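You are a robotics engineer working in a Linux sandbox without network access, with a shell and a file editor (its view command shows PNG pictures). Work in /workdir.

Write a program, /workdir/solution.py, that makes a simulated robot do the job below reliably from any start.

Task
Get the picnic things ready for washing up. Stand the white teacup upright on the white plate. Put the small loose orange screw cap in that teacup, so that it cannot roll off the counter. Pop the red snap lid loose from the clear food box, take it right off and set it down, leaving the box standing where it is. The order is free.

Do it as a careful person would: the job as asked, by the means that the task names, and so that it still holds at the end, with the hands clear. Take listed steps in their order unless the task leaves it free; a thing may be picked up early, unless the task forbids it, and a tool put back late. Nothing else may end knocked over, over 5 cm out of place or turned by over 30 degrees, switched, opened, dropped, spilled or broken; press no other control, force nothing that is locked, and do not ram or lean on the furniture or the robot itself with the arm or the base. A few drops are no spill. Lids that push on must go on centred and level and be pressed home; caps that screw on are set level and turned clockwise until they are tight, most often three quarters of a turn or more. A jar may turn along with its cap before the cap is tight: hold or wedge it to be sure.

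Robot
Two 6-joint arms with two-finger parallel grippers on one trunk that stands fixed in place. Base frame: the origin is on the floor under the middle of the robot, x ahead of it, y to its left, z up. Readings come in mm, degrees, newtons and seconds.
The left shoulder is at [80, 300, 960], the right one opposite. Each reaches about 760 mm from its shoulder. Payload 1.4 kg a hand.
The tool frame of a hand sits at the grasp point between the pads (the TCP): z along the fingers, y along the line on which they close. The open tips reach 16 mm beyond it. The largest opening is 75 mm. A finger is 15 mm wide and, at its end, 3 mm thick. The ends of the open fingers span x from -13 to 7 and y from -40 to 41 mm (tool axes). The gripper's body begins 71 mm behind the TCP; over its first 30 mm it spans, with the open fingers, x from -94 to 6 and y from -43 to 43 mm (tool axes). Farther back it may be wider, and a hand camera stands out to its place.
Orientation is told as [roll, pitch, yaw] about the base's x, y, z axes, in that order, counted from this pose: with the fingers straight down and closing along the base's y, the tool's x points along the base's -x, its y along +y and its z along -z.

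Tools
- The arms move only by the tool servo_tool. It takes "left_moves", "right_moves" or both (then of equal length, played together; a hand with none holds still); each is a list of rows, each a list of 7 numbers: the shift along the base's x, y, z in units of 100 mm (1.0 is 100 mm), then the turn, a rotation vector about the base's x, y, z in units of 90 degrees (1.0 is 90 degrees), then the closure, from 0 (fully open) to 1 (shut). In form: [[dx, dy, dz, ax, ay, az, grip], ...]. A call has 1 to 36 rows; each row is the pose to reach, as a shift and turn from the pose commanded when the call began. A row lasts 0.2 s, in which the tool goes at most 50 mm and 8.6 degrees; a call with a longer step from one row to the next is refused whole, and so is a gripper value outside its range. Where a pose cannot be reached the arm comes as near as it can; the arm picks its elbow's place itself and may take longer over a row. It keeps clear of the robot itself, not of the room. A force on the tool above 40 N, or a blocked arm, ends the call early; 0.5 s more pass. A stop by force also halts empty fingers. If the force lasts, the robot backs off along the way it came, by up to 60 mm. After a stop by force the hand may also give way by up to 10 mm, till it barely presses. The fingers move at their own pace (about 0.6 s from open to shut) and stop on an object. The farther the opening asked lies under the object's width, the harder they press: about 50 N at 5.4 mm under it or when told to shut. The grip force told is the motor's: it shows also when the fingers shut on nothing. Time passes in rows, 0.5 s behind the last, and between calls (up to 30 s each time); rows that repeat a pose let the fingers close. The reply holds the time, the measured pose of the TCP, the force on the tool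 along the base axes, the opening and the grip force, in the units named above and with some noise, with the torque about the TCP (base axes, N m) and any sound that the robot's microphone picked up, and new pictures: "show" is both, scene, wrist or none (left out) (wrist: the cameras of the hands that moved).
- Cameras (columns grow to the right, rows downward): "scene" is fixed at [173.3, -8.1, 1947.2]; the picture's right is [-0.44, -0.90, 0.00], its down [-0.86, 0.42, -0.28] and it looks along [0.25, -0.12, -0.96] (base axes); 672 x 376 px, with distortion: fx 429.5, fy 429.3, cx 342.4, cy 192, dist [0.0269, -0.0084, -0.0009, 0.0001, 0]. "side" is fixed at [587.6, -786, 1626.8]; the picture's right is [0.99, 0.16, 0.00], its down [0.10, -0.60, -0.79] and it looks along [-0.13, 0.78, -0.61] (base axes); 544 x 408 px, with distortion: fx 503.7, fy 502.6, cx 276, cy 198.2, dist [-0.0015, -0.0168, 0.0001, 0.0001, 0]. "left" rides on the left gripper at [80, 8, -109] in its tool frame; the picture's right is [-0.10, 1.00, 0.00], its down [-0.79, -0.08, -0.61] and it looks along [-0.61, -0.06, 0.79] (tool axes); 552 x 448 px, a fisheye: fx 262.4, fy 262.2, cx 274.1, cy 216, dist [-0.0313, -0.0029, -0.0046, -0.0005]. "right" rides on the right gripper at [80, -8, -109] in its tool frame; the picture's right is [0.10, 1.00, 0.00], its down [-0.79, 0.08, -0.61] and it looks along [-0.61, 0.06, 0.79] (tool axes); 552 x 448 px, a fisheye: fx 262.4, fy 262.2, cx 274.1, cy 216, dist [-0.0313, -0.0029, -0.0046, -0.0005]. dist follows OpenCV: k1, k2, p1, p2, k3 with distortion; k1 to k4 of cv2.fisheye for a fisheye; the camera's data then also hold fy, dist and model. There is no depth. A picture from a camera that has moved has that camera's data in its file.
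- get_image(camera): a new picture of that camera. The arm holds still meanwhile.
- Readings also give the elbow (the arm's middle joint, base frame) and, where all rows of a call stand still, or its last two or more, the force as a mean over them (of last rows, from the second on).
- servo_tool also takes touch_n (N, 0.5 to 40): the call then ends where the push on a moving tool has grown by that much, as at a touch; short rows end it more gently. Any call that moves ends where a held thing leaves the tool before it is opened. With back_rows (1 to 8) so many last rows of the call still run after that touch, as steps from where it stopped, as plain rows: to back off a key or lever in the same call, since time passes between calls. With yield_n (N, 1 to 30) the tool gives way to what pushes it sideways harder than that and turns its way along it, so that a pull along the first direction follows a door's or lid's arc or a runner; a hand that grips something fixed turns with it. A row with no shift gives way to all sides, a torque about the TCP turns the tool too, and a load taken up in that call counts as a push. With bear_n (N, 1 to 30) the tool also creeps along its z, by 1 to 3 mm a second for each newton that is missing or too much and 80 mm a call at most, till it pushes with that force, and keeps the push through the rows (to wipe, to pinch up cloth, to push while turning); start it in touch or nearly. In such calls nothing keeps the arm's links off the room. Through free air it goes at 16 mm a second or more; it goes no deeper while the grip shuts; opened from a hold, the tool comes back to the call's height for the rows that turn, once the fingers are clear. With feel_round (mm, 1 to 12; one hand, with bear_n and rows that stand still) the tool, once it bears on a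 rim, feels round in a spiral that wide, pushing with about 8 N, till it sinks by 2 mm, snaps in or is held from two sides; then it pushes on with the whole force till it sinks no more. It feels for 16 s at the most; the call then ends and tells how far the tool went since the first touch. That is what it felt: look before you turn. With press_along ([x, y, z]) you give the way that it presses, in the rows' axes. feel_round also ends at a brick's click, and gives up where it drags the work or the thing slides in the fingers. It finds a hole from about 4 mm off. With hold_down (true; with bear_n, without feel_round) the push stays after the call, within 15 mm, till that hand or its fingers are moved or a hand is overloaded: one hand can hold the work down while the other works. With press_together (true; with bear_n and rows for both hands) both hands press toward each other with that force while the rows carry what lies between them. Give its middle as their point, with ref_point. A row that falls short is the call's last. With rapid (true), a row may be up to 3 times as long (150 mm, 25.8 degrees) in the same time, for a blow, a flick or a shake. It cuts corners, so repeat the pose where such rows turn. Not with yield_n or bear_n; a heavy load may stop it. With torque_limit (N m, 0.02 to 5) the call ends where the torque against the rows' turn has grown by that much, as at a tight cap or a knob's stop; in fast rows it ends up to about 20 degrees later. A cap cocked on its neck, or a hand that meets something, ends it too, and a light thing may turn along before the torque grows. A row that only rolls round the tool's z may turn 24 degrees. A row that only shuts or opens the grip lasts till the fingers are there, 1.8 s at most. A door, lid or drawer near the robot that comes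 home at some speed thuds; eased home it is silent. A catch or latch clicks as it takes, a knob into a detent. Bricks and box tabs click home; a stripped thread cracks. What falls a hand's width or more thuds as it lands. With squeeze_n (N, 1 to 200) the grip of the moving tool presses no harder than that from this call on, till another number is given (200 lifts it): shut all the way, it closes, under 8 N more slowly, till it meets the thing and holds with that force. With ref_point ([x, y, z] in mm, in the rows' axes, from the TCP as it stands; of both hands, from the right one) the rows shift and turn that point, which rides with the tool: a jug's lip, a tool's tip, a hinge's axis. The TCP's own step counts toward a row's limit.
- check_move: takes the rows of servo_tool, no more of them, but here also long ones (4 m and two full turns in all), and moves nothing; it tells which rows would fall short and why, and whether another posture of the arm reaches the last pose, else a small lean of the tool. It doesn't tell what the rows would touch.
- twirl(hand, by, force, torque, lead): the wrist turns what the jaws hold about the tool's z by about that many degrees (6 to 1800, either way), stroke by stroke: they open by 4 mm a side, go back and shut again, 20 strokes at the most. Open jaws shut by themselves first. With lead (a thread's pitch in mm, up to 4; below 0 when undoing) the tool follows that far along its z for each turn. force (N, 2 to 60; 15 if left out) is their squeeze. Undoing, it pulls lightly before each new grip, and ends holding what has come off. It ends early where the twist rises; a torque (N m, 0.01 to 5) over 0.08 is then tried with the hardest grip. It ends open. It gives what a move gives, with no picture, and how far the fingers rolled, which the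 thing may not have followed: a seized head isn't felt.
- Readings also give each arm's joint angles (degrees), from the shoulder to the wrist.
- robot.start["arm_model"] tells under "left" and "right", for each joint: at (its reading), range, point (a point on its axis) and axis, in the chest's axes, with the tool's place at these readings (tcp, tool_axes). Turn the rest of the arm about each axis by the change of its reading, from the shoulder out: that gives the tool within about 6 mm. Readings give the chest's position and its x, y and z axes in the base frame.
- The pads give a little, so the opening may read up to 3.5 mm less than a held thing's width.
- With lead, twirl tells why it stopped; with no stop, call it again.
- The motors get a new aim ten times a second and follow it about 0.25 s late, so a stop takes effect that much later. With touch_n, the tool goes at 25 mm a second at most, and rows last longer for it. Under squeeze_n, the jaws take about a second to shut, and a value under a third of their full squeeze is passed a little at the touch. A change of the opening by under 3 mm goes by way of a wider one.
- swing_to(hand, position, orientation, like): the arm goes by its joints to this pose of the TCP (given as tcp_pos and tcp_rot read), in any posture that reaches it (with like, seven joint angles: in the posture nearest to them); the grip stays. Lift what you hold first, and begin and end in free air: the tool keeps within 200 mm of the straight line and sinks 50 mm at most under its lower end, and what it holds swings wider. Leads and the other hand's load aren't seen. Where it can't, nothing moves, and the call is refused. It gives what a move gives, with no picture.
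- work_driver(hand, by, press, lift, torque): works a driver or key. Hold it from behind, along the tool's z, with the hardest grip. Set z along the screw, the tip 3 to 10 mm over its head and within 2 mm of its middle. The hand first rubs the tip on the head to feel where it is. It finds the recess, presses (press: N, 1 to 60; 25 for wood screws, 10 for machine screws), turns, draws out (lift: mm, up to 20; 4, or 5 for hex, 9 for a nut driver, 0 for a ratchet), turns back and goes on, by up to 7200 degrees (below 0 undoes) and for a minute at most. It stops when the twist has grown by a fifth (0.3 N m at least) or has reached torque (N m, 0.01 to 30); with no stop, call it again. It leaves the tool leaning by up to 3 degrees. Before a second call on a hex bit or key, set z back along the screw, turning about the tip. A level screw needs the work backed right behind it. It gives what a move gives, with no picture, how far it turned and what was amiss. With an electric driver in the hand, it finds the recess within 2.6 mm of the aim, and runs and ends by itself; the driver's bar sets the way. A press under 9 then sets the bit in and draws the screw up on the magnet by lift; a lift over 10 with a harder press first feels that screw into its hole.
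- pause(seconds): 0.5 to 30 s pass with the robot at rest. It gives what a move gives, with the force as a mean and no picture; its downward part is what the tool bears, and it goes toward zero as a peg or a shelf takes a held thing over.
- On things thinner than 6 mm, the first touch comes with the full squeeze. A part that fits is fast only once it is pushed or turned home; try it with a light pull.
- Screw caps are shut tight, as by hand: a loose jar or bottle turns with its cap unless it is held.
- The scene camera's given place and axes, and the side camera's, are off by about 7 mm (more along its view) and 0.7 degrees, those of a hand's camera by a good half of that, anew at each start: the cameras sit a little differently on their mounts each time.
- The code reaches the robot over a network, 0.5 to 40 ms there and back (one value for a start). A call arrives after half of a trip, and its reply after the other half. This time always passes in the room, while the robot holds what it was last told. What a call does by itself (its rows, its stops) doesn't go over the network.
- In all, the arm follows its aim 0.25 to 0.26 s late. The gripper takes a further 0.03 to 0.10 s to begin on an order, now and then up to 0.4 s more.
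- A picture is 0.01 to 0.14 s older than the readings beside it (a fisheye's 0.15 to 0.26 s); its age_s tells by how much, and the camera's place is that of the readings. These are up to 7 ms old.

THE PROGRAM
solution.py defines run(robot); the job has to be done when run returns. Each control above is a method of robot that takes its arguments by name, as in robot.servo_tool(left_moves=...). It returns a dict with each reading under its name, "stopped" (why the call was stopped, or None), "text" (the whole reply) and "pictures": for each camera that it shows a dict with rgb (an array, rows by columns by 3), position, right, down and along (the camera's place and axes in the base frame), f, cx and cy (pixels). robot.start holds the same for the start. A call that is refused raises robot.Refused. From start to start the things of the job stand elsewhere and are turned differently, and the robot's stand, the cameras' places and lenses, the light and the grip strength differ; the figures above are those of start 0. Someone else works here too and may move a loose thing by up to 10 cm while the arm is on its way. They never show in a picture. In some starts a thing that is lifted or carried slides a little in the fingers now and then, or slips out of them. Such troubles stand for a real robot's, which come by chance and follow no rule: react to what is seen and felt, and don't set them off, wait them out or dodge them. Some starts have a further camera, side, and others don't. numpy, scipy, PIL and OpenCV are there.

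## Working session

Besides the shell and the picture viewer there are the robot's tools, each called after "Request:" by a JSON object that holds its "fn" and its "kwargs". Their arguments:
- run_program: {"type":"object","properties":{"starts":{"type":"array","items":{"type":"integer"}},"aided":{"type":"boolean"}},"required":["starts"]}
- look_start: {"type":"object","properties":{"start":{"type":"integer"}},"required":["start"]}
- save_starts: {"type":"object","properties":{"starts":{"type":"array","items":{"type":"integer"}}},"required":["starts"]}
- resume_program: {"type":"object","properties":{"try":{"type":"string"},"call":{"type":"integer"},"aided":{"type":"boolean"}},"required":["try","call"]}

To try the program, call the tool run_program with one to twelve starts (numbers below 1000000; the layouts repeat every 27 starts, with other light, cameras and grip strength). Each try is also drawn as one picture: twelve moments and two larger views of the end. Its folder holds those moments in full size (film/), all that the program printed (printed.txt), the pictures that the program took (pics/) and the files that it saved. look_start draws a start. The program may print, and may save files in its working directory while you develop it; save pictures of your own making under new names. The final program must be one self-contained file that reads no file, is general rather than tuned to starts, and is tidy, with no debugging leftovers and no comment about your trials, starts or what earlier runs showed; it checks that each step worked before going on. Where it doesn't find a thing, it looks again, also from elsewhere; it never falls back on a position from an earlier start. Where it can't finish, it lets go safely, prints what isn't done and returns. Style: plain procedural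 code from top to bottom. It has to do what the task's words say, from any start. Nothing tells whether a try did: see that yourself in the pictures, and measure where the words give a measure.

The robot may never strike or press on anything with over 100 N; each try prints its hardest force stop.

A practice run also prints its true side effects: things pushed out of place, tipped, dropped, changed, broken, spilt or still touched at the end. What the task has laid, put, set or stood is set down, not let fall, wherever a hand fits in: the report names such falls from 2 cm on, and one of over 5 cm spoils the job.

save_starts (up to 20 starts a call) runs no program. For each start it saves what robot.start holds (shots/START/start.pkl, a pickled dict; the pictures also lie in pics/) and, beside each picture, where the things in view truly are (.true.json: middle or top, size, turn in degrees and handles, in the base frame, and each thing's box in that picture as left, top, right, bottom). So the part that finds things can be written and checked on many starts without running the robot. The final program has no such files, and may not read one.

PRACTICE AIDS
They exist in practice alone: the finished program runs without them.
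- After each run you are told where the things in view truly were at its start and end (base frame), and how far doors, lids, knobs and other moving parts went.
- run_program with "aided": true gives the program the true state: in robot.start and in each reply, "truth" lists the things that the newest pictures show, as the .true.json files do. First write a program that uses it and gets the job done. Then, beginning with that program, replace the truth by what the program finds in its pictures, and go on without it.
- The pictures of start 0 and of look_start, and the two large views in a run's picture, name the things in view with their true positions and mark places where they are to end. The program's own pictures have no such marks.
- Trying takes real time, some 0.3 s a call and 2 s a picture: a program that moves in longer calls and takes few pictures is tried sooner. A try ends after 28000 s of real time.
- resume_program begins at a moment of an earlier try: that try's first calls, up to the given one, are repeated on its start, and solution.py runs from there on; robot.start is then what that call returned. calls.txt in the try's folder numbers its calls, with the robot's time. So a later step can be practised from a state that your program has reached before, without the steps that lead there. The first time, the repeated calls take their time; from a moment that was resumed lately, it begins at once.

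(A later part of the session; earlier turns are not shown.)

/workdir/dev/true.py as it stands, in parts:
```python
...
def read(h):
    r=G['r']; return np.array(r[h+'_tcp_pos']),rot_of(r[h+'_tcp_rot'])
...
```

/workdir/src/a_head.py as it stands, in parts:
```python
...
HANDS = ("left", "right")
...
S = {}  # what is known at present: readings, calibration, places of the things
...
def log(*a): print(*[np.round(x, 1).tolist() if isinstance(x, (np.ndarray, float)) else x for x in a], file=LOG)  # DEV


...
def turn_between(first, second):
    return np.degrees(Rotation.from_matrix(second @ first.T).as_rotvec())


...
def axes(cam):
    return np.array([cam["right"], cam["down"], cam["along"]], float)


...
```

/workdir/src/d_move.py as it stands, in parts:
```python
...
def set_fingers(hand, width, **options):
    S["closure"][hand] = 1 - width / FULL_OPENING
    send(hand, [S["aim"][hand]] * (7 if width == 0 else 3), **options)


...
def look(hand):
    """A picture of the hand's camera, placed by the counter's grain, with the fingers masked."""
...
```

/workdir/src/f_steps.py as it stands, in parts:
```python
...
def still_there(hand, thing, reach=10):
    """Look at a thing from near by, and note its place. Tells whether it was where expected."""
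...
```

```bash
cd /workdir; cat src/c_find.py src/d_move.py
```

```text
# ---------------------------------------------------------------- finding the things
# A thing's place is [x, y, z of its foot, yaw]. Its outline is fitted to the edges of its tint.

EDGE_CONTRAST = {"plate": 0.3, "cup": 0.3, "cap": 0.3, "lid": 0.4}
ROUND_THINGS = {"plate": (PLATE_RADIUS, PLATE_HEIGHT, 7), "cup": (CUP_RADIUS, CUP_HEIGHT, 14),
                "cap": (CAP_RADIUS, 11, 8)}  # radius and height of the rim, and the room around it
HANDLE = np.array([[54, 0, 57], [59, 0, 55], [63, 0, 51], [65, 0, 45.0]])


def ring(radius, z, count=48):
    angles = np.linspace(0, 2 * np.pi, count, endpoint=False)
    return np.c_[radius * np.cos(angles), radius * np.sin(angles), np.full(count, z)]


def shape_of(thing):
    if thing == "plate":
        return np.vstack([ring(PLATE_RADIUS, PLATE_HEIGHT - 2), ring(PLATE_RADIUS - 1, PLATE_HEIGHT)])
    if thing == "cup":
        return np.vstack([ring(r, z) for r, z in CUP_PROFILE])
    if thing == "cap":
        return np.vstack([ring(CAP_RADIUS, 0), ring(CAP_RADIUS - 0.5, CAP_HEIGHT)])
    straight = np.array([LID_LENGTH, LID_WIDTH, 0]) / 2 - [LID_CORNER, LID_CORNER, 0]
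    levels = ((0, 0), (0, LID_HEIGHT - 5), (1.5, LID_HEIGHT - 1.5), (5, LID_HEIGHT))
    corners = np.vstack([ring(LID_CORNER - inset, z) for inset, z in levels])
    return corners + np.sign(corners) * straight


def at_place(points, place):
    return points @ about(2, place[3]).T + place[:3]


def tint(cam, thing):
    """An image in which the thing stands out by its colour."""
    red, green, blue = cv2.split(cv2.GaussianBlur(cam["rgb"].astype(np.float32), (0, 0), 0.6))
    r, g, b = np.log(red + 12), np.log(green + 12), np.log(blue + 12)
    if thing == "cap":
        strength = np.maximum(np.minimum(red - blue, 2.5 * (green - blue) + 20), 0)
        return (np.minimum(r - b, 2.2 * (g - b) + 0.2) + np.log(strength + 15)) / 2
    if thing == "lid":
        return np.minimum(r - g, r - 2 * g + b)
    return np.minimum(r, b)


def outline(cam, points, count=72):
    """Evenly spread points on the silhouette, and its outward normals in the picture."""
    rays = points - cam["position"]
    ahead = rays.mean(0) / np.linalg.norm(rays.mean(0))
    across = np.linalg.svd(ahead[None])[2][1:]
    flat = rays @ across.T / np.maximum(rays @ ahead, 1)[:, None]
    hull = cv2.convexHull(flat.astype(np.float32), returnPoints=False)[:, 0]
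    hull = np.r_[hull, hull[0]]
    way = np.r_[0, np.cumsum(np.linalg.norm(np.diff(flat[hull], axis=0), axis=1))]
    marks = np.linspace(0, way[-1], count, endpoint=False)
    edge = np.stack([np.interp(marks, way, points[hull, k]) for k in range(3)], 1)
    pixels = project(cam, edge)
    normals = (np.roll(pixels, -1, 0) - np.roll(pixels, 1, 0))[:, ::-1] * [1, -1]
    normals /= np.linalg.norm(normals, axis=1, keepdims=True) + 1e-9
    return edge, normals * np.sign((normals * (pixels - pixels.mean(0))).sum())


def unhidden(cam, pixels):
    """Which pixels are in view and not covered by the camera's own fingers."""
    seen = in_view(cam, pixels)
    if "fingers" in cam:
        seen &= sample(cam["fingers"], pixels.reshape(1, -1, 2)).reshape(seen.shape) == 0
    return seen


def fit_outline(cam, thing, guess, reach, free_height=False):
    """The place that fits best within reach of the guess, and the share of the outline seen there."""
    image, shape, place = tint(cam, thing), shape_of(thing), np.array(guess, float)
    pixels_per_mm = cam["f"] / np.linalg.norm(place[:3] - cam["position"])
    loose = np.array([1, 1, free_height, thing == "lid"], float)
    share = 0.0
    for span in np.maximum(np.array([1, 0.6, 0.3, 0.15]) * reach * pixels_per_mm, 2.5):
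        edge, normals = outline(cam, at_place(shape, place))
        pixels = project(cam, edge)
        offsets = np.arange(-span - 1.5, span + 1.6, 0.25)
        probes = pixels[:, None] + offsets[:, None] * normals[:, None]
        values, seen = sample(image, probes), unhidden(cam, probes)
        drop = (values[:, :-12] - values[:, 12:]) * (seen[:, :-12] & seen[:, 12:])
        sharp = (values[:, 3:-9] - values[:, 9:-3]) * (drop > EDGE_CONTRAST[thing])
        offset = offsets[6:-6][(sharp * (1 - 0.4 * (offsets[6:-6] / span)**2)).argmax(1)]
        found = sharp.max(1) > 0
        if found.sum() < 12:
            return np.array(guess, float), 0.0
        local = (edge - place[:3]) @ about(2, place[3])

        def misses(change):
            moved = project(cam, at_place(local, place + change * loose)) - pixels
            return np.r_[((moved * normals).sum(1) - offset)[found], 0.05 * change]

        fit = least_squares(misses, np.zeros(4), loss="cauchy", f_scale=max(0.8, span / 3))
        place = place + fit.x * loose
        agree = np.abs(fit.fun[:-4]) < 1 + (1 + 0.012 * np.ptp(shape[:, 0])) * pixels_per_mm
        share = agree.sum() / max(unhidden(cam, pixels).sum(), len(pixels) / 2)
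    return place, share


def handle_direction(cam, place):
    image, yaws, scores = tint(cam, "cup"), np.arange(-180, 180, 4), []
    for yaw in yaws:
        rows = np.stack([at_place(HANDLE + [0, side, 0], np.r_[place[:3], yaw]) for side in (0, -11, 11)])
        middle, one, other = sample(image, project(cam, rows))
        scores.append((middle - 0.7 * np.maximum(one, other) - 0.3 * np.minimum(one, other)).mean())
    return yaws[np.argmax(scores)]


def guesses_for(cam, thing, foot):
    """Likely places of a thing anywhere on the front part of the counter."""
    xs, ys = np.arange(FRONT_EDGE - 120, BACK_ROW + 150, 2.5), np.arange(-750, 700, 2.5)
    allowed = ((xs > FRONT_EDGE) & (xs < BACK_ROW + 15))[:, None]
    if thing == "lid":
        view, seen = top_view(cam, tint(cam, thing), foot + LID_HEIGHT - 5, xs, ys)
        red = cv2.morphologyEx(((view > 0.45) & seen).astype(np.uint8), cv2.MORPH_CLOSE, np.ones((5, 5)))
        blobs = cv2.findContours(red, cv2.RETR_EXTERNAL, cv2.CHAIN_APPROX_NONE)[0]
        guesses = []
        for blob in sorted(blobs, key=cv2.contourArea, reverse=True)[:2]:
            corners = cv2.boxPoints(cv2.minAreaRect(blob))[:, ::-1] * 2.5 + [xs[0], ys[0]]
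            long_side = max(np.diff(corners[:3], axis=0), key=np.linalg.norm)
            if np.linalg.norm(long_side) > 0.6 * LID_LENGTH:
                guesses.append(np.r_[corners.mean(0), foot, bearing(long_side)])
        return guesses
    radius, height, room = ROUND_THINGS[thing]
    view, seen = top_view(cam, tint(cam, thing), foot + height, xs, ys)
    view, steps = cv2.GaussianBlur(view, (0, 0), 0.8), []
    for way in ring(1, 0, 24)[:, :2]:
        inner, outer = (np.round(way * r / 2.5).astype(int) for r in (radius - 6.5, radius + room))
        steps.append((np.roll(view, inner, (0, 1)) - np.roll(view, outer, (0, 1))) * np.roll(seen, outer, (0, 1)))
    # Look-alikes, the white inside of a mug and the orange print on a bag, have blue around them.
    colour = top_view(cam, cam["rgb"], foot + height, xs, ys)[0]
    not_blue = (colour[..., 2] < 1.3 * colour[..., 0] + 15).astype(np.uint8)
    allowed = allowed & seen & (2.5 * cv2.distanceTransform(not_blue, cv2.DIST_L2, 3) > 52)
    score, guesses = np.sort(steps, 0)[4:12].mean(0) * allowed, []
    while score.max() > 1.2 * EDGE_CONTRAST[thing] and len(guesses) < 6:
        i, j = np.unravel_index(score.argmax(), score.shape)
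        log("    guess", thing, xs[i], ys[j], round(float(score.max()) * 100))  # DEV
        guesses.append(np.array([xs[i], ys[j], foot, 0.0]))
        cv2.circle(score, (int(j), int(i)), int(radius / 2.5) + 4, 0, -1)
    return guesses


def colours(cam, place, radius, z):
    return sample(cam["rgb"], project(cam, at_place(ring(radius, z), place))[None])[0].astype(float)


def looks_right(cam, thing, place):
    if thing == "lid":
        return True
    radius, height, _ = ROUND_THINGS[thing]
    r, g, b = np.median(colours(cam, place, radius * (0.5 if thing == "cap" else 0.85), height), axis=0)
    return r > 1.7 * b and r > 1.2 * g > 1.4 * b if thing == "cap" else b > 0.62 * r


def find(cam, thing, foot):
    """The thing's place in a picture, or None."""
    for guess in guesses_for(cam, thing, foot):
        place, share = fit_outline(cam, thing, guess, 6 if thing == "cap" else 12)
        log("    try", thing, place, round(100 * share), looks_right(cam, thing, place))  # DEV
        if share > 0.55 and looks_right(cam, thing, place):
            if thing == "cup":
                place[3] = handle_direction(cam, place)
            return place
    return None


# ---------------------------------------------------------------- room around the hand

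def line(*corners, spacing=6.0):
    corners = np.array(corners, float)
    return np.vstack([np.linspace(a, b, int(np.linalg.norm(b - a) / spacing) + 2)
                      for a, b in zip(corners[:-1], corners[1:])])


def block(xs, ys, zs):
    return np.stack(np.meshgrid(xs, ys, zs), -1).reshape(-1, 3).astype(float)


FINGER = np.vstack([
    line([8, 0, 12], [8, 0, -58]), line([8, 2, 12], [8, 7, -18], [8, 23, -58]),
    line([0, 0, 14], [-14, 0, 2], [-39, 0, -36], [-88, 0, -58]),
    line([0, 2, 14], [-14, 3, 2], [-25, 6, -15], [-39, 13, -36], [-88, 23, -58], [8, 23, -58])])
BODY = np.vstack([
    block(np.linspace(-94, 6, 5), np.linspace(-52, 52, 5), [-68, -100]),
    block([62, 98], [-24, 0, 24], [-95, -128]), block([25, 45], [-15, 15], [-105]),
    block([-84, -44, -4], [-38, 0, 38], [-135, -170, -205])])


def finger_points(width, side):
    return (FINGER + [0, width / 2, 0]) * [1, side, 1]


def hand_points(pose, width, load=()):
    points = np.vstack([finger_points(width, 1), finger_points(width, -1), BODY, np.reshape(load, (-1, 3))])
    return points @ pose[1].T + pose[0]


def room_to(thing, place, points):
    """Distance of each point from a thing; the cup is hollow."""
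    x, y, z = ((points - place[:3]) @ about(2, place[3])).T
    r = np.hypot(x, y)
    if thing == "cup":
        wall = line([0, CUP_FLOOR - 2], *(CUP_PROFILE[2:] - [1.5, 1]), spacing=3)
        body = np.hypot(r[:, None] - wall[:, 0], z[:, None] - wall[:, 1]).min(1) - 1.5
        return np.minimum(body, np.hypot(np.maximum(np.hypot(x - 54, z - 43) - 11, 0), y) - 5 + 99 * (r < 40))
    if thing == "plate":
        return np.maximum(r - PLATE_RADIUS, z - np.interp(r, [55, 95], [PLATE_FLOOR, PLATE_HEIGHT]))
    if thing == "cap":
        return np.maximum(r - CAP_RADIUS, z - CAP_HEIGHT)
    beside = np.max([abs(x) - LID_LENGTH / 2, abs(y) - LID_WIDTH / 2, (abs(x) + abs(y) - 115) * 0.707], 0)
    return np.maximum(beside, z - LID_HEIGHT - (LID_SEAT if thing == "box" else 0))


def room(points, ignore=()):
    """The least distance of the points from the things and from the row of things at the back."""
    least = np.maximum(BACK_ROW + 10 - points[:, 0], points[:, 2] - COUNTER - 250).min()
    for thing, place in S["places"].items():
        if thing not in ignore:
            least = min(least, room_to(thing, place, points).min())
    return least


def headroom(points):
    """The least height of the points over the counter."""
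    return np.maximum(points[:, 2] - COUNTER, FRONT_EDGE - points[:, 0]).min()


def freedom(hand, *poses):
    """How many degrees the joints stay from their limits at these poses."""
    q = np.array([joints_for(hand, pose) for pose in poses])
    return np.minimum(q - JOINT_LOW, JOINT_HIGH - q).min()


def azimuth_to(hand, place):
    return bearing(place[:3] - ARM_BASE[hand])


# ---------------------------------------------------------------- moving and looking

PARKED = {"left": np.array([42.0, 2, 91, 82, 90, 0]), "right": np.array([-42.0, 2, 91, 82, 90, 0])}


def send(hand, aims, **options):
    """Command these poses, a row each. Tells whether the call ran through."""
    for first in range(0, len(aims), 20):
        place, rot = S["aim"][hand]
        part = aims[first:first + 20]
        rows = [[*((p - place) / 100), *(turn_between(rot, r) / 90), S["closure"][hand]] for p, r in part]
        reply = S["robot"].servo_tool(**{hand + "_moves": np.array(rows).tolist()}, **options)
        note(reply)
        S["aim"][hand] = part[-1]
        S["popped"] |= "pop" in str(reply.get("heard"))
        extra = [l for l in reply["text"].split("\n") if not l.startswith(("left", "right", "t:", "chest"))]  # DEV
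        log("     ", hand[0], "t", reply["t"], true_pose(hand)[0], "open", opening(hand), "F", reply[hand + "_contact_force"], reply["stopped"] or "", " | ".join(extra)[:300])  # DEV
        if reply["stopped"] or "out of reach" in reply["text"]:
            S["aim"][hand] = S["read"][hand]
            return False
    return True


def follow(hand, path, speed=44.0, trim=False):
    """Move through these joint readings, at speed mm a row at most, leading by the joints' friction."""
    start, aim = read_joints(hand), inverse(hand, S["aim"][hand])
    side = S["friction"][hand]
    lead = aim - start - side
    if not trim:
        most = 1.6 if hand in S["load"] else 0.25
        lead = np.clip(lead, -most, most)
    aims = [aim]
    for a, b in zip([start, *path], path):
        side = np.where(abs(b - a) > 0.06, FRICTION * np.sign(b - a), side)
        aims += list(np.linspace(a, b, 12)[1:] + lead + side)
    poses = [forward(hand, q) for q in aims]
    effort = np.cumsum([0] + [max(np.linalg.norm(b[0] - a[0]) / speed, np.linalg.norm(turn_between(a[1], b[1])) / 7.6)
                              + 1e-6 for a, b in zip(poses, poses[1:])])
    marks = effort[-1] * (1 - np.cos(np.linspace(0, np.pi, int(effort[-1] * np.pi / 2) + 2)[1:])) / 2
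    rows = np.stack([np.interp(np.r_[marks, marks[-1]], effort, q) for q in np.transpose(aims)], 1)
    ran = send(hand, [forward(hand, q) for q in rows])
    S["friction"][hand] = np.clip(aims[-1] - read_joints(hand) - lead, -FRICTION, FRICTION) * ran
    if not ran:
        raise RuntimeError(f"the {hand} arm was stopped: {S['reply']['stopped'] or 'out of reach'}")


def between(first, second, spacing=20.0):
    """Poses on the straight way from one to the other, without the first."""
    change = turn_between(first[1], second[1])
    count = int(max(np.linalg.norm(second[0] - first[0]) / spacing, np.linalg.norm(change) / 8)) + 1
    return [(first[0] + s * (second[0] - first[0]), turn(s * change) @ first[1]) for s in np.linspace(0, 1, count + 1)[1:]]


def straight(hand, *poses, speed=15.0):
    way = [p for a, b in zip([true_pose(hand), *poses], poses) for p in between(a, b)]
    follow(hand, [np.clip(joints_for(hand, p), JOINT_LOW - [0, 0, 8, 0, 0, 0], JOINT_HIGH) for p in way], speed)


def settle(hand, pose, tolerance=1.5, tries=3):
    """Trim what is left of the way to a pose; tells how far off the hand stays."""
    for left in range(tries, -1, -1):
        place, rot = true_pose(hand)
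        miss = np.linalg.norm(pose[0] - place)
        if left == 0 or miss < tolerance and np.linalg.norm(turn_between(rot, pose[1])) < 2:
            log("    settled", miss, "after", tries - left)  # DEV
            return miss
        follow(hand, [np.clip(joints_for(hand, pose), JOINT_LOW - [0, 0, 8, 0, 0, 0], JOINT_HIGH)], 15, trim=True)


def travel(hand, goal):
    """Go to these joint readings through free air, by way of a higher level where needed."""
    start, best = read_joints(hand), None
    width, load = max(opening(hand), FULL_OPENING * (1 - S["closure"][hand])), S["load"].get(hand, ())
    for lift in (0, 4, 8, 13, 20):
        rise = np.array([0, lift, 0, 0, 0, 0])
        path = [start - rise, goal - rise, goal] if lift else [goal]
        poses = [corrected(hand, q, S["errors"]) for a, b in zip([start, *path], path)
                 for q in np.linspace(a, b, int(abs(b - a).max() / 3) + 2)]
        clouds = [hand_points(pose, width, load) for pose in poses]
        free = np.array([min(room(c), headroom(c)) for c in clouds])
        need = [free[end] + 0.15 * np.array([np.linalg.norm(p[0] - poses[end][0]) for p in poses]) - 3 for end in (0, -1)]
        spare = (free - np.minimum(np.minimum(*need), 28)).min()
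        if best is None or spare > best[0]:
            best = spare, path
        if spare >= 0:
            break
    log("   travel", hand, "lift", lift, "spare", best[0], "to", goal)  # DEV
    follow(hand, best[1])


def set_fingers(hand, width, **options):
    S["closure"][hand] = 1 - width / FULL_OPENING
    send(hand, [S["aim"][hand]] * (7 if width == 0 else 3), **options)


def keep_hold(hand, points):
    """From now on these points ride with the hand."""
    place, rot = true_pose(hand)
    S["load"][hand] = (points - place) @ rot


def let_go(hand, width):
    set_fingers(hand, width)
    S["load"].pop(hand, None)


def park(hand):
    if abs(read_joints(hand) - PARKED[hand]).max() > 8:
        travel(hand, PARKED[hand])


def picture(camera):
    reply = S["robot"].get_image(camera=camera)
    S["truth"] = reply.get("truth") or S.get("truth")  # DEV
    return reply["pictures"][camera]


def keep(cam, name):  # DEV
    S["shots"] = S.get("shots", 0) + 1  # DEV
    pickle.dump({"cam": cam, "places": S["places"], "truth": S.get("truth"), "pose": {h: true_pose(h) for h in HANDS}, "load": S["load"]}, open(f"v{S['shots']:03d}_{name}.pkl", "wb"))  # DEV
    log("    picture", S["shots"], name)  # DEV
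    return cam  # DEV
# DEV
# DEV
def look_from_above():
    cam = scene_camera(picture("scene"), S["errors"])
    keep(cam, "scene")  # DEV
    return cam


def look(hand):
    """A picture of the hand's camera, placed by the counter's grain, with the fingers masked."""
    cam = picture(hand)
    rot = Rotation.from_matrix(axes(cam).T @ S["mount"][hand][1]).as_matrix()
    log("    drift", np.asarray(cam["position"]) - rot @ S["given_mount"][hand] - S["read"][hand][0], turn_between(rot, S["read"][hand][1]))  # DEV
    calibrate(hand, cam)
    cam = hand_camera(hand, cam, S["errors"])
    place, rot = true_pose(hand)
    cam["fingers"] = np.zeros(cam["rgb"].shape[:2], np.uint8)
    for side in (1, -1):
        pixels = project(cam, finger_points(opening(hand), side) @ rot.T + place)
        cv2.fillConvexPoly(cam["fingers"], cv2.convexHull(np.round(pixels).astype(np.int32)), 255)
    cam["fingers"] = cv2.dilate(cam["fingers"], np.ones((5, 5)))
    keep(cam, hand)  # DEV
    return cam


def begin(robot):
    begin_calibration(robot.start)
    S.update(robot=robot, aim=dict(S["read"]), friction={hand: np.zeros(6) for hand in HANDS},
             closure=dict.fromkeys(HANDS, 0.0), load={}, places={}, popped=False)
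    S["given_mount"] = {h: (robot.start["pictures"][h]["position"] - S["read"][h][0]) @ S["read"][h][1] for h in HANDS}  # DEV
```

```bash
cd /workdir; cat src/e_plan.py src/f_steps.py src/z_run.py; cat dev/build.sh dev/lg.sh dev/view.py dev/lib.py
```

```text
# ---------------------------------------------------------------- choosing the grips

CAP_GRIP = np.array([2.0, 0.0, 8.0])  # in the tool frame; held 10 mm over the cap's foot
CAP_OPEN, CUP_OPEN = 46.0, 32.0
CUP_LIFT = 38.0


def plan_cap_grip(hand, place):
    """The best way to take or set the cap at a place: cost, pose above, pose of the grip, opening."""
    plans = []
    for tilt in range(15, 50, 4):
        for skew in range(-60, 61, 12):
            grip = pose_with(CAP_GRIP, place[:3] + 10 * UP, attitude(azimuth_to(hand, place) + skew, tilt))
            above = shifted(grip, 40 * UP - 15 * grip[1][:, 2])
            free = freedom(hand, grip, above)
            for width in (CAP_OPEN, 37.0) if free > 2 else ():
                clouds = [hand_points(pose, width) for pose in between(above, grip, 28)]
                clear = min(room(cloud, ["cap"]) for cloud in clouds)
                if clear > 1:
                    cost = tilt + abs(skew) / 4 + 2 * max(0, 8 - free) + 3 * max(0, 12 - clear) + (CAP_OPEN - width)
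                    plans.append((cost, above, grip, width))
    return min(plans, key=lambda plan: plan[0], default=None)


def plan_cap_release(hand, cup, load):
    """The deepest way into the cup: how far the cap is left over its floor, pose above, pose within."""
    plans, middle = [], load.mean(0)
    for tilt in range(10, 61, 5):
        rot = attitude(azimuth_to(hand, cup), tilt)
        ahead = heading(azimuth_to(hand, cup))
        way_out = UP - np.tan(np.radians(max(tilt - 18, 0))) * ahead
        for height in range(2, 40, 2):
            spot = cup[:3] + (CUP_FLOOR + CAP_HEIGHT / 2 + height) * UP
            poses = [pose_with(middle, spot + beyond * ahead, rot) for beyond in range(-6, 22, 3)]
            rooms = [room_to("cup", cup, hand_points(pose, 2 * CAP_RADIUS + 3, load)).min() for pose in poses]
            if max(rooms) > 3.5:
                within = poses[np.argmax(rooms)]
                above = shifted(within, (CUP_HEIGHT - CUP_FLOOR - height + 18) * way_out)
                if freedom(hand, within, above) > 2 and room(hand_points(within, 35), ["cup", "cap"]) > 5:
                    plans.append((max(height, 8) - max(rooms) + tilt / 10, height, above, within))
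                    if height >= 8:
                        break
    return min(plans, key=lambda plan: plan[0])[1:] if plans else None


def cup_grip(cup, azimuth, tilt, side):
    """A pinch of the cup's wall, on its left or right as seen along the fingers."""
    ahead = heading(azimuth)
    spot = cup[:3] + (CUP_HEIGHT - 10) * UP + side * (CUP_RADIUS - 2.7) * heading(azimuth + 90)
    rot = turn(-side * CUP_TAPER * ahead) @ attitude(azimuth, tilt)
    return pose_with(np.array([0, 0, 3.0]), spot + 0.28 * (tilt - 27) * ahead, rot)


def cup_grip_cost(hand, cup, azimuth, tilt, side, lift):
    pose = cup_grip(cup, azimuth, tilt, side)
    free = freedom(hand, pose, shifted(pose, lift * UP))
    if free < 2:
        return np.inf
    cloud = hand_points(pose, CUP_OPEN)
    clear = min(room(cloud, ["cup", "cap"]), headroom(cloud))
    skew = abs(azimuth - azimuth_to(hand, cup))
    return skew / 6 + 2 * max(0, 8 - free) + 2 * max(0, 12 - clear) if clear > 3 else np.inf


def plan_cup_setting(hand, goal, tilt, side):
    """Cost, azimuth and place for setting the cup down at the goal, or a little short of it."""
    plans = []
    for short in (0, 8):
        place = goal - short * np.r_[heading(azimuth_to(hand, goal)), 0]
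        for azimuth in azimuth_to(hand, goal) + np.arange(-24, 25, 8):
            plans.append((short + cup_grip_cost(hand, place, azimuth, tilt, side, 40), azimuth, place))
    return min(plans, key=lambda plan: plan[0])


def plan_cup_move(cup, goal, hands=HANDS):
    """Cost, hand, azimuth, tilt and side of the best grip for taking the cup to the goal."""
    plans = [(np.inf,)]
    for hand in hands:
        for tilt in range(20, 66, 3):
            for side in (1, -1) if tilt < min(plans)[0] else ():
                cost = tilt + plan_cup_setting(hand, goal, tilt, side)[0]
                for azimuth in azimuth_to(hand, cup) + np.arange(-40, 41, 10) if cost < np.inf else ():
                    if abs(wrap(azimuth + 90 * side - cup[3])) > 65:
                        plans.append((cost + cup_grip_cost(hand, cup, azimuth, tilt, side, 50), hand, azimuth, tilt, side))
    return min(plans)


def free_spots(radius, ignore):
    """Places at the front of the counter where it is bare for this far around."""
    xs, ys = np.arange(FRONT_EDGE, BACK_ROW, 5.0), np.arange(-600, 500, 5.0)
    cam = S["overview"]
    view, seen = top_view(cam, cv2.GaussianBlur(cam["rgb"].astype(np.float32), (0, 0), 2), COUNTER, xs, ys)
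    warmth = np.log((view[..., 0] + 5) / (view[..., 2] + 5))
    bare = seen & (warmth > 0.4 * np.median(warmth[seen]))
    cells = block(xs, ys, [COUNTER]).reshape(len(ys), len(xs), 3).swapaxes(0, 1)
    for thing, place in S["places"].items():
        if thing in ignore:
            bare |= gap(cells, place) < 2 * CUP_RADIUS
    for thing, place in S["places"].items():
        if thing not in ignore:
            bare &= room_to(thing, place, cells.reshape(-1, 3)).reshape(bare.shape) > (20 if thing == "cup" else 0)
    bare[[0, -1]] = False
    wide = 5 * cv2.distanceTransform(bare.astype(np.uint8), cv2.DIST_L2, 5) > radius
    return [np.r_[cell, 0] for cell in cells[::2, ::2][wide[::2, ::2]]]


def meeting_spot(thing, radius):
    """A free place near the robot that both hands reach."""
    spots = sorted(free_spots(radius, [thing]), key=lambda spot: max(gap(spot, ARM_BASE[hand]) for hand in HANDS))
    if not spots:
        raise RuntimeError(f"no free place to pass the {thing} from hand to hand")
    return spots


# ---------------------------------------------------------------- keeping track of the things

def tell_truth(why):  # DEV
    names = {"cup": "teacup", "plate": "side plate", "cap": "orange bottle cap", "box": "food box", "lid": "lid"}  # DEV
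    out = []  # DEV
    for key, name in names.items():  # DEV
        for t in S.get("truth") or []:  # DEV
            if t["name"] == name and t["centre"][0] < 850:  # DEV
                c = np.array(t["centre"]) - (12.5 * heading(t["yaw"]) if key == "cup" else 0)  # DEV
                out += [key, c, t["yaw"], t["tilt"]]  # DEV
    if out: log("  TRUE", why, *out)  # DEV
# DEV
# DEV
def views_of(near):
    """New pictures in which to seek a thing: from above first, then from the hands."""
    yield S["overview"]
    for spot in ([] if near is None else [near]) + [[500, -150], [500, 200], [520, 20], [480, -330]]:
        hand = "left" if spot[1] > 0 else "right"
        if hand not in S["load"]:
            azimuth = bearing(np.asarray(spot[:2]) - ARM_BASE[hand][:2])
            out = np.clip(gap(spot[:2], ARM_BASE[hand][:2]) - 60, 300, 480)
            pose = ARM_BASE[hand] + out * heading(azimuth) + 110 * UP, attitude(azimuth, max(15, (out - 290) / 5))
            park("left" if hand == "right" else "right")
            travel(hand, joints_for(hand, pose))
            yield look(hand)


def find_in(cam, thing):
    """The place of the plate, the cup, the cap or the box with its lid on, or None."""
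    if thing == "box":
        place = find(cam, "lid", COUNTER + LID_SEAT)
        return None if place is None else place - [0, 0, LID_SEAT, 0]
    return find(cam, thing, COUNTER)


def seek(thing, near=None):
    for cam in views_of(near):
        place = find_in(cam, thing)
        if place is not None:
            S["places"][thing] = place
            log("  found", thing, place)  # DEV
            return place
    raise RuntimeError(f"the {thing} was not found")


def survey():
    """With the arms out of the way, look at the counter from above."""
    for hand in HANDS:
        park(hand)
    S["overview"] = look_from_above()
    for thing in ("plate", "cup", "cap", "box"):
        place = find_in(S["overview"], thing)
        if place is not None:
            S["places"][thing] = place
        log("  survey", thing, place)  # DEV
    tell_truth("survey")  # DEV


def still_there(hand, thing, reach=10):
    """Look at a thing from near by, and note its place. Tells whether it was where expected."""
    cam, before = look(hand), S["places"][thing]
    seat = np.array([0, 0, LID_SEAT if thing == "box" else 0, 0])
    place, share = fit_outline(cam, "lid" if thing == "box" else thing, before + seat, reach)
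    log("  check", thing, place, "off", (place - seat - before), "share", round(share * 100))  # DEV
    tell_truth("check")  # DEV
    if share > 0.5 and gap(place, before) < reach:
        S["places"][thing] = place - seat
        return True
    place = find_in(cam, thing)
    log("  refound", thing, place)  # DEV
    if place is None or gap(place, before) > 160:
        raise RuntimeError(f"the {thing} is no longer where it was")
    S["places"][thing] = place
    return False


def hand_nearest(hand, pose):
    """Go over a thing to this pose, with the other hand out of the way."""
    park("left" if hand == "right" else "right")
    travel(hand, joints_for(hand, pose))


# ---------------------------------------------------------------- the cap

def take_cap(hand):
    for _ in range(4):
        planned = S["places"]["cap"]
        plan = plan_cap_grip(hand, planned)
        if plan is None:
            raise RuntimeError("no room to grip the cap")
        _, above, grip, width = plan
        S["closure"][hand] = 1 - width / FULL_OPENING
        hand_nearest(hand, above)
        if not still_there(hand, "cap"):
            continue
        grip = shifted(grip, (S["places"]["cap"] - planned)[:3])
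        planned = S["places"]["cap"]
        straight(hand, shifted(grip, 16 * UP - 4 * grip[1][:, 2]))
        if still_there(hand, "cap"):
            grip = shifted(grip, (S["places"]["cap"] - planned)[:3])
            straight(hand, grip, speed=8)
            settle(hand, grip, 2, tries=2)
            set_fingers(hand, 0, squeeze_n=25)
            if not CAP_HEIGHT - 5 < opening(hand) < 2 * CAP_RADIUS + 4:
                raise RuntimeError("the fingers missed the cap")
            keep_hold(hand, at_place(shape_of("cap")[::4], S["places"].pop("cap")))
            straight(hand, shifted(grip, 18 * UP))
            return check_hold(hand, "cap", CAP_HEIGHT - 5)
        straight(hand, above)
    raise RuntimeError("the cap does not stay put")


def check_hold(hand, thing, least):
    if opening(hand) < least:
        S["load"].pop(hand, None)
        raise RuntimeError(f"the {thing} slipped out of the fingers")


def pass_cap(giver, taker):
    """Move the cap to where the other hand can take it."""
    for spot in meeting_spot("cap", 55)[:60:3]:
        setting = plan_cap_grip(giver, spot)
        if setting and plan_cap_grip(taker, spot):
            take_cap(giver)
            _, above, grip, width = setting
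            travel(giver, joints_for(giver, shifted(grip, 20 * UP)))
            check_hold(giver, "cap", CAP_HEIGHT - 5)
            look(giver)
            straight(giver, pose_with(S["load"][giver].mean(0), spot[:3] + (CAP_HEIGHT / 2 + 1) * UP, grip[1]), speed=8)
            let_go(giver, width)
            straight(giver, above)
            S["places"]["cap"] = spot
            return
    raise RuntimeError("no place for the cap that both hands reach")


def put_cap_in_cup():
    cup, cap = S["places"]["cup"], S["places"]["cap"]
    trial = pose_with(CAP_GRIP, 10 * UP, attitude(0, 30))
    load = (shape_of("cap")[::4] - trial[0]) @ trial[1]
    grips = {hand: plan_cap_grip(hand, cap) for hand in HANDS}
    drops = {hand: (plan_cap_release(hand, cup, load) or [np.inf])[0] for hand in HANDS}
    hand = min(HANDS, key=lambda h: drops[h] + (0 if grips[h] else 6))
    other = "left" if hand == "right" else "right"
    log("CAP", hand, drops, {h: g and round(g[0]) for h, g in grips.items()})  # DEV
    if drops[hand] > 40 or not (grips[hand] or grips[other]):
        raise RuntimeError("the cap or the cup is out of reach")
    if grips[hand] is None:
        pass_cap(other, hand)
    take_cap(hand)
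    for _ in range(4):
        planned = S["places"]["cup"]
        plan = plan_cap_release(hand, planned, S["load"][hand])
        if plan is None:
            raise RuntimeError("the cup is out of reach")
        log("  release", plan[0], plan[1][0], plan[2][0])  # DEV
        travel(hand, joints_for(hand, shifted(plan[1], 12 * UP)))
        check_hold(hand, "cap", CAP_HEIGHT - 5)
        if not still_there(hand, "cup"):
            continue
        above, within = (shifted(pose, (S["places"]["cup"] - planned)[:3]) for pose in plan[1:])
        straight(hand, above)
        settle(hand, above)
        if not still_there(hand, "cup", 5):
            continue
        straight(hand, within, speed=10)
        settle(hand, within, 2, tries=1)
        still_there(hand, "cup", 5)  # DEV
        let_go(hand, opening(hand) + 8)
        straight(hand, above, shifted(above, 12 * UP))
        look(hand)  # DEV
        tell_truth("released")  # DEV
        return
    raise RuntimeError("the cup does not stay put")


# ---------------------------------------------------------------- the cup

def carry(hand, goal):
    """Take what the hand holds level to this pose, on an arc about the arm's base."""
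    start = true_pose(hand)
    ends = [(azimuth_to(hand, p[0]), gap(p[0], ARM_BASE[hand]), p[0][2]) for p in (start, goal)]
    change = turn_between(start[1], goal[1])
    way = [(np.r_[ARM_BASE[hand][:2], z] + out * heading(azimuth), turn(s * change) @ start[1])
           for s, (azimuth, out, z) in zip(np.linspace(0, 1, 9)[1:], np.linspace(*ends, 9)[1:])]
    straight(hand, *way, speed=30)


def move_cup(goal, hands=HANDS):
    for _ in range(4):
        plan = plan_cup_move(S["places"]["cup"], goal, hands)
        log("CUP", *plan)  # DEV
        if plan[0] == np.inf:
            raise RuntimeError("the cup or its goal is out of reach")
        _, hand, azimuth, tilt, side = plan
        S["closure"][hand] = 1 - CUP_OPEN / FULL_OPENING
        hand_nearest(hand, shifted(cup_grip(S["places"]["cup"], azimuth, tilt, side), 50 * UP))
        if not still_there(hand, "cup"):
            continue
        near = shifted(cup_grip(S["places"]["cup"], azimuth, tilt, side), 28 * UP)
        straight(hand, near)
        if still_there(hand, "cup"):
            break
    else:
        raise RuntimeError("the cup does not stay put")
    cup = S["places"]["cup"]
    grip = cup_grip(cup, azimuth, tilt, side)
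    straight(hand, grip, speed=10)
    settle(hand, grip, 2, tries=2)
    still_there(hand, "cup")  # DEV
    set_fingers(hand, 0, squeeze_n=200)
    keep_hold(hand, at_place(shape_of("cup")[::6], cup))
    _, azimuth, place = plan_cup_setting(hand, goal, tilt, side)
    down = cup_grip(place, azimuth, tilt, side)
    up, over = shifted(grip, CUP_LIFT * UP), shifted(down, (COUNTER + CUP_LIFT - place[2]) * UP)
    straight(hand, up, speed=10)
    settle(hand, up, 3, tries=1)
    look(hand)  # DEV
    tell_truth("lifted")  # DEV
    carry(hand, over)
    look(hand)
    settle(hand, over, 2, tries=2)
    look_from_above()  # DEV
    tell_truth("over")  # DEV
    straight(hand, shifted(down, -5 * UP), speed=7)
    look(hand)  # DEV
    tell_truth("down")  # DEV
    let_go(hand, CUP_OPEN)
    S["places"]["cup"] = np.r_[place[:3], cup[3] + azimuth - plan[2]]
    straight(hand, shifted(down, 40 * UP))
    look(hand)  # DEV
    tell_truth("set")  # DEV


def put_cup_on_plate():
    goal = S["places"]["plate"] + [0, 0, PLATE_FLOOR, 0]
    if plan_cup_move(S["places"]["cup"], goal)[0] > 76:
        move_cup(meeting_spot("cup", 72)[0])
    move_cup(goal)


def run(robot):
    begin(robot)
    survey()
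    for thing in ("plate", "cup", "cap", "box"):
        if thing not in S["places"]:
            seek(thing)
    try:
        put_cap_in_cup()
        survey()
        S["places"].pop("cap", None)
        put_cup_on_plate()
    except RuntimeError as why:
        print(why)
        return
    survey()
cd /workdir; if [ "$1" = final ]; then cat src/*.py | grep -v '# DEV$' > solution.py; else cat src/*.py > solution.py; fi; python3 -m py_compile solution.py; rm -rf __pycache__
cd /workdir; R=$(ls -d runs/*_start$1|tail -1); echo $R; cat $R/printed.txt | tail -8; grep -v "${2:-^    try\|^    guess\|drift\|picture}" $R/log.txt | cut -c1-${3:-200}
# view.py start(or run prefix) numbers cols scale
exec(open('/workdir/dev/lib.py').read())
def rundir(a): return sorted(glob.glob(f'/workdir/runs/*_start{a}'))[-1] if '_' not in a else glob.glob(f'/workdir/runs/{a}')[0]
def load(run,n): return pickle.load(open(glob.glob(f'{run}/v{int(n):03d}_*.pkl')[0],'rb'))
def draw(d,sc=1,marks=True):
    c=d['cam'];im=cv2.resize(c['rgb'][:,:,::-1],None,fx=sc,fy=sc,interpolation=cv2.INTER_CUBIC)
    for th,p in d['places'].items() if marks else ():
        if th=='box':th,p='lid',p+[0,0,LID_SEAT,0]
        if (p[:3]-c['position'])@axes(c)[2]<5:continue
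        for u in project(c,outline(c,at_place(shape_of(th),p))[0]):cv2.circle(im,tuple(((u+.5)*sc).astype(int)),1,(0,255,0),-1)
    if 'fingers' in c:
        if marks:cv2.drawContours(im,cv2.findContours(cv2.resize(c['fingers'],None,fx=sc,fy=sc),0,1)[0],-1,(255,128,0),1)
        im=im[::-1,::-1].copy()
    else:
        u,v=(project(c,np.array([560,0,930.]))*sc).astype(int);im=np.pad(im,((600,600),(600,600),(0,0)));H,W=int(448*sc),int(552*sc)
        im=cv2.resize(im[600+v-H//3:600+v+H//3,600+u-W//3:600+u+W//3],(W,H),interpolation=cv2.INTER_CUBIC)
    return im
def sheet(ims,cols):
    while len(ims)%cols:ims.append(ims[0]*0)
    ims=[cv2.resize(i,ims[0].shape[1::-1]) for i in ims]
    cv2.imwrite('/workdir/dev/a.png',np.vstack([np.hstack(ims[i:i+cols]) for i in range(0,len(ims),cols)]))
if __name__=='__main__':
    ims=[]
    for spec in sys.argv[1].split('+'):
        a,ns=spec.split(':')
        for n in ns.split(','):
            im=draw(load(rundir(a),n),float(sys.argv[3]) if len(sys.argv)>3 else 1,len(sys.argv)<5);cv2.putText(im,f'{a}:{n}',(3,14),0,.5,(0,255,255),1);ims.append(im)
    sheet(ims,int(sys.argv[2]))
import os,glob,json,time,sys
os.chdir('/tmp')
for f in sorted(glob.glob('/workdir/src/*.py')):exec(compile(open(f).read(),f,'exec'))
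np.set_printoptions(suppress=True,linewidth=200,precision=2)
LOG=sys.stdout
def shot(s): return pickle.load(open(f'/workdir/shots/{s}/start.pkl','rb'))
def truths(s):
    T={}
    for f in glob.glob(f'/workdir/shots/{s}/pics/*.true.json'):
        for t in json.load(open(f))['things']:
            if t['name']!='lid' or t['centre'][0]<800:T[t['name']]=t
    T.setdefault('lid',dict(centre=[580,-150,973],yaw=-90));return T
```

```bash
cd /workdir; cat dev/e12.py; echo ------; cat dev/e13.py; ls runs; cat shots/0/pics/*scene.true.json | head -c 3000
```

```text
def inbox(h):
    O,B=boxpose();p,t=now(h);w=G['r'][h+'_opening']/2
    return [((p+t@np.array([7,s*w,13.])-O)@B).round(1).tolist() for s in(-1,1)],round(truth('food box')['yaw']+180-(rpy_of(t)[2]+180)),truth('food box')['tilt']
def run(robot):
    begin(robot);h='right'
    L=find_lid(robot.start['pictures']['scene'])
    travel(h,[430,L[1],1060],pose(0,40));L=find_lid(look(h),L);O=np.array([L[0],L[1],0]);G['off']=O-np.array(truth('food box')['centre'])*[1,1,0]
    travel(h,O+[-45,-120,1010],pose(62,38,180));look(h);go(h,O+[-30,-100,945],pose(66,36,180),fix=0);look(h)
    az=67.5;R=pose(az,36,180);a=dirv(az);c=dirv(az-90);P=O+[-6,-46.5,922]-R@np.array([7,0,13])
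    go(h,P-25*a,R,fix=1);look(h)
    go(h,P-8*a,R,fix=1,step=8);go(h,P,R,fix=1,step=4);look(h);print(inbox(h),(boxpose()[0]-O)[:2])
    for f in (6,25):
        r=rel(h,[0,0,0],grip=1,hold=6,tag='shut',squeeze_n=f);look(h);print('   ',f,r[h+'_opening'],r[h+'_finger_force'],inbox(h),(boxpose()[0]-O)[:2])
    for i in range(12):
        r=rel(h,[0,0,-1.5],-2*c,turn=1,ref_point=list(map(float,read(h)[1]@np.array([7,0,13]))),tag='lever');look(h)
        print(i,rpy_of(now(h)[1]).round(1),r[h+'_opening'],r[h+'_wrist_torque'],inbox(h),(boxpose()[0]-O)[:2],'reach' in r['text'],'pop' in r['text'])
        if 'pop' in r['text']:print([l for l in r['text'].split('\n') if 'pop' in l],[k for k in r if 'left' not in k and 'right' not in k]);break
------
def st(tag):
    r=G['r'];print(tag,now('right')[0].round(1),r['right_opening'],*[f"{n} {truth(n)['centre']} {truth(n)['yaw']} {truth(n)['tilt']}" for n in('lid','food box')],r.get('heard'),r['stopped'])
def run(robot):
    resume(robot,0,{'right':[27,12,-25]});h='right';look(h);look(h);st('start');O=np.array([588.4,-234,0])
    R=pose(0,80,-90);tip=R@np.array([3,0,13.5])
    go(h,O+[-48,0,975]-tip,R,fix=0,step=6);look(h);go(h,O+[-45,0,975]-tip,R,fix=2,tol=.6);look(h);st('in')
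    rel(h,[0,0,0],grip=1,hold=6,tag='shut',squeeze_n=12);st('shut')
    for i in range(10):
        rel(h,[0,0,6],step=3);st('lift')
    look(h);pic('side')
003_start16
004_start0
005_start0
006_start1
006_start12
006_start4
007_start0
008_start0
009_start0
010_start0
011_start3
012_start2
013_start0
014_start0
015_start2
016_start3
017_start3
018_start0
019_start0
020_start0
021_start0
022_start1
022_start4
023_start1
023_start4
024_start0
{"time_s": 0.0, "things": [{"name": "teacup", "centre": [444.0, 112.0, 945.0], "size": [112.0, 86.0, 62.0], "yaw": -178.0, "tilt": 0, "foot_top_z": [914.0, 976.0], "handles": [[392.0, 110.0, 954.0]], "box": [218, 207, 257, 253]}, {"name": "side plate", "centre": [620.0, -10.0, 924.0], "size": [200.0, 197.0, 20.0], "yaw": -90.0, "tilt": 0, "foot_top_z": [914.0, 934.0], "box": [221, 114, 300, 188]}, {"name": "orange bottle cap", "centre": [481.0, -83.0, 922.0], "size": [27.0, 26.0, 16.0], "yaw": 51.0, "tilt": 0, "foot_top_z": [914.0, 930.0], "box": [305, 181, 316, 192]}, {"name": "food box", "centre": [580.0, -250.0, 944.0], "size": [162.0, 90.0, 61.0], "yaw": -90.0, "tilt": 0, "foot_top_z": [914.0, 975.0], "box": [330, 126, 379, 147]}, {"name": "blue snack bag", "centre": [482.0, 606.0, 940.0], "size": [190.0, 52.0, 270.0], "yaw": 166.0, "tilt": 90, "foot_top_z": [914.0, 966.0], "box": [-3, 262, 93, 367]}, {"name": "lid", "centre": [580.0, -250.0, 973.0], "size": [170.0, 98.0, 17.0], "yaw": -90.0, "tilt": 0, "foot_top_z": [965.0, 982.0], "box": [317, 91, 388, 145]}, {"name": "towel drawer", "centre": [629.0, 399.0, 783.0], "handles": [[418.0, 400.0, 796.0]], "moves": "slides", "axis": [-1.0, 0.0, 0.0], "now": -0.0, "shut_open": [0.0, 450.0]}]}
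```

View /workdir/start0/pics/000_side.png

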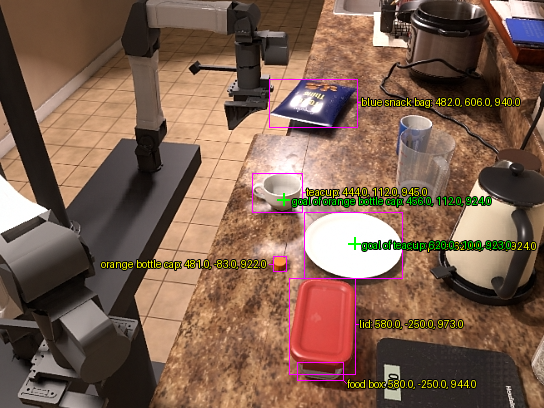

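```bash
cd /workdir; python3 - <<'E'
import re
p='src/f_steps.py';s=open(p).read()
s=s.replace('''    still_there(hand, "cup")  # DEV
    set_fingers(hand, 0, squeeze_n=200)''','''    look(hand)  # DEV
    set_fingers(hand, 0, squeeze_n=200)''')
open(p,'w').write(s)
p='src/d_move.py';s=open(p).read()
s=s.replace('''    rot = Rotation.from_matrix(axes(cam).T @ S["mount"][hand][1]).as_matrix()
    log("    drift", np.asarray(cam["position"]) - rot @ S["given_mount"][hand] - S["read"][hand][0], turn_between(rot, S["read"][hand][1]))  # DEV
''','')
s=s.replace('''    S["given_mount"] = {h: (robot.start["pictures"][h]["position"] - S["read"][h][0]) @ S["read"][h][1] for h in HANDS}  # DEV
''','')
open(p,'w').write(s)
E
sh dev/build.sh
```

```text
(no output)
```

Request:
{"fn": "run_program", "kwargs": {"starts": [0], "aided": true}}

```text
start 0: the program ran to its end; ended at 85 s after 50 calls; force stops 0; side effects: none; picture: runs/025_start0/film.png
truly, at the start (base frame, mm): teacup middle [444.0, 112.0, 945.0], turned -178.0 degrees; side plate middle [620.0, -10.0, 924.0], turned -90.0 degrees; orange bottle cap middle [481.0, -83.0, 922.0], turned 51.0 degrees; food box middle [580.0, -250.0, 944.0], turned -90.0 degrees; blue snack bag middle [482.0, 606.0, 940.0], turned 166.0 degrees; lid middle [580.0, -250.0, 973.0], turned -90.0 degrees; towel drawer middle [629.0, 399.0, 783.0], slid to -0.0 (shut 0.0, open 450.0)
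truly, at the end (base frame, mm): teacup middle [624.0, 0.0, 951.0], turned 132.0 degrees; side plate middle [620.0, -10.0, 924.0], turned -90.0 degrees; orange bottle cap middle [635.0, -3.0, 935.0], turned 25.0 degrees; food box middle [580.0, -250.0, 944.0], turned -90.0 degrees; blue snack bag middle [482.0, 606.0, 940.0], turned 166.0 degrees; lid middle [580.0, -250.0, 973.0], turned -90.0 degrees
truly, parts that move: towel drawer slides from 0 (shut) to 450 (open) mm: -0 at the start, -0 to -0 on the way, -0 at the end; kitchen scale tare button slides from 0 (shut) to 2 (open) mm: -0 at the start, -0 to -0 on the way, -0 at the end; kettle switch turns from 0 (shut) to 14 (open) degrees: 0 at the start, 0 to 0 on the way, 0 at the end; kettle lid turns from 0 (shut) to 82 (open) degrees: -0 at the start, -0 to -0 on the way, -0 at the end
```

```bash
cd /workdir; sh dev/lg.sh 0 "^    try\|^    guess\|look " | awk '/^CUP/{f=1} f' 
```

```text
CUP 51.0 right 46.4 47 -1
   travel right lift 4 spare 11.7 to [40.4, 35.0, 59.1, 34.5, 99.6, -2.3]
      r t 54.6 [509.5, -23.2, 1052.5] open 32.1 F [-6.5, -4.1, -3.1]  
      r t 56.9 [483.2, 82.9, 1024.2] open 32.1 F [-2.1, -2.3, -0.8]  
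    picture 10 right
  check cup [449.8, 108.2, 914.0, -176.0] off [0.5, -1.1, 0.0, 0.0] share 83
  TRUE check cup [455.5, 112.1, 945.0] -175.0 0 plate [620.0, -10.0, 924.0] -90.0 0 cap [449.0, 114.0, 929.0] 76.0 0 box [580.0, -250.0, 944.0] -90.0 0 lid [580.0, -250.0, 973.0] -90.0 0
      r t 58.9 [481.3, 83.8, 992.6] open 32.1 F [5.1, 3.9, 2.4]  
    picture 11 right
  check cup [448.2, 110.4, 914.0, -176.0] off [-1.6, 2.2, 0.0, 0.0] share 58
  TRUE check cup [455.5, 112.1, 945.0] -175.0 0 plate [620.0, -10.0, 924.0] -90.0 0 cap [449.0, 114.0, 929.0] 76.0 0 box [580.0, -250.0, 944.0] -90.0 0 lid [580.0, -250.0, 973.0] -90.0 0
      r t 60.7 [480.0, 84.5, 966.6] open 32.1 F [4.4, 3.9, 0.6]  
    settled 1.5 after 0
    picture 12 right
      r t 63.2 [481.6, 84.2, 966.2] open 5.4 F [5.2, 3.8, 0.5]  
      r t 65.7 [477.1, 81.2, 997.9] open 5.3 F [-4.3, -4.6, -3.9]  
      r t 66.8 [479.0, 83.4, 1000.6] open 5.3 F [0.3, 0.3, -2.8]  
    settled 5.7 after 1
    picture 13 right
  TRUE lifted cup [457.5, 112.6, 980.0] 178.0 2 plate [620.0, -10.0, 924.0] -90.0 0 cap [454.0, 121.0, 964.0] 71.0 2 box [580.0, -250.0, 944.0] -90.0 0 lid [580.0, -250.0, 973.0] -90.0 0
      r t 70.2 [617.3, -50.0, 1001.2] open 4.7 F [4.4, 2.2, 1.2]  
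    picture 14 right
      r t 71.8 [617.6, -53.8, 1006.1] open 4.7 F [-3.4, -2.0, -4.1]  
    settled 1.2 after 1
    picture 15 scene
  TRUE over cup [623.5, -11.1, 983.0] 133.0 5 plate [620.0, -10.0, 924.0] -90.0 0 cap [627.0, -3.0, 968.0] 27.0 5 box [580.0, -250.0, 944.0] -90.0 0 lid [580.0, -250.0, 973.0] -90.0 0
      r t 74.2 [621.3, -53.6, 974.9] open 4.7 F [6.9, 4.6, 2.2]  
    picture 16 right
  TRUE down cup [629.5, -10.1, 953.0] 133.0 6 plate [620.0, -10.0, 924.0] -90.0 0 cap [633.0, -3.0, 938.0] 27.0 6 box [580.0, -250.0, 944.0] -90.0 0 lid [580.0, -250.0, 973.0] -90.0 0
      r t 75.9 [622.9, -53.1, 975.4] open 31.4 F [5.7, 2.5, 0.8]  
      r t 77.8 [619.4, -54.9, 1022.1] open 31.4 F [-7.3, -2.7, -3.0]  
    picture 17 right
  TRUE set cup [632.4, -9.3, 951.0] 132.0 0 plate [620.0, -10.0, 924.0] -90.0 0 cap [635.0, -3.0, 935.0] 25.0 0 box [580.0, -250.0, 944.0] -90.0 0 lid [580.0, -250.0, 973.0] -90.0 0
   travel right lift 4 spare 3.0 to [-42.0, 2.0, 91.0, 82.0, 90.0, 0.0]
      r t 82.8 [296.0, -461.1, 1041.3] open 31.4 F [3.4, 0.0, 0.8]  
      r t 84.8 [242.3, -459.4, 1022.4] open 31.4 F [-1.3, 1.6, -0.9]  
    picture 18 scene
  survey plate [614.4, -13.4, 914.0, 0.0]
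  survey cup None
  survey cap [634.7, -6.2, 914.0, 0.0]
  survey box [574.7, -253.5, 914.0, 90.2]
  TRUE survey cup [632.4, -9.3, 951.0] 132.0 0 plate [620.0, -10.0, 924.0] -90.0 0 cap [635.0, -3.0, 935.0] 25.0 0 box [580.0, -250.0, 944.0] -90.0 0 lid [580.0, -250.0, 973.0] -90.0 0
```

```bash
cd /workdir; python3 dev/view.py 0:11,12,13,14,15,16,17,18 3 1 nomarks
```

```text
(no output)
```

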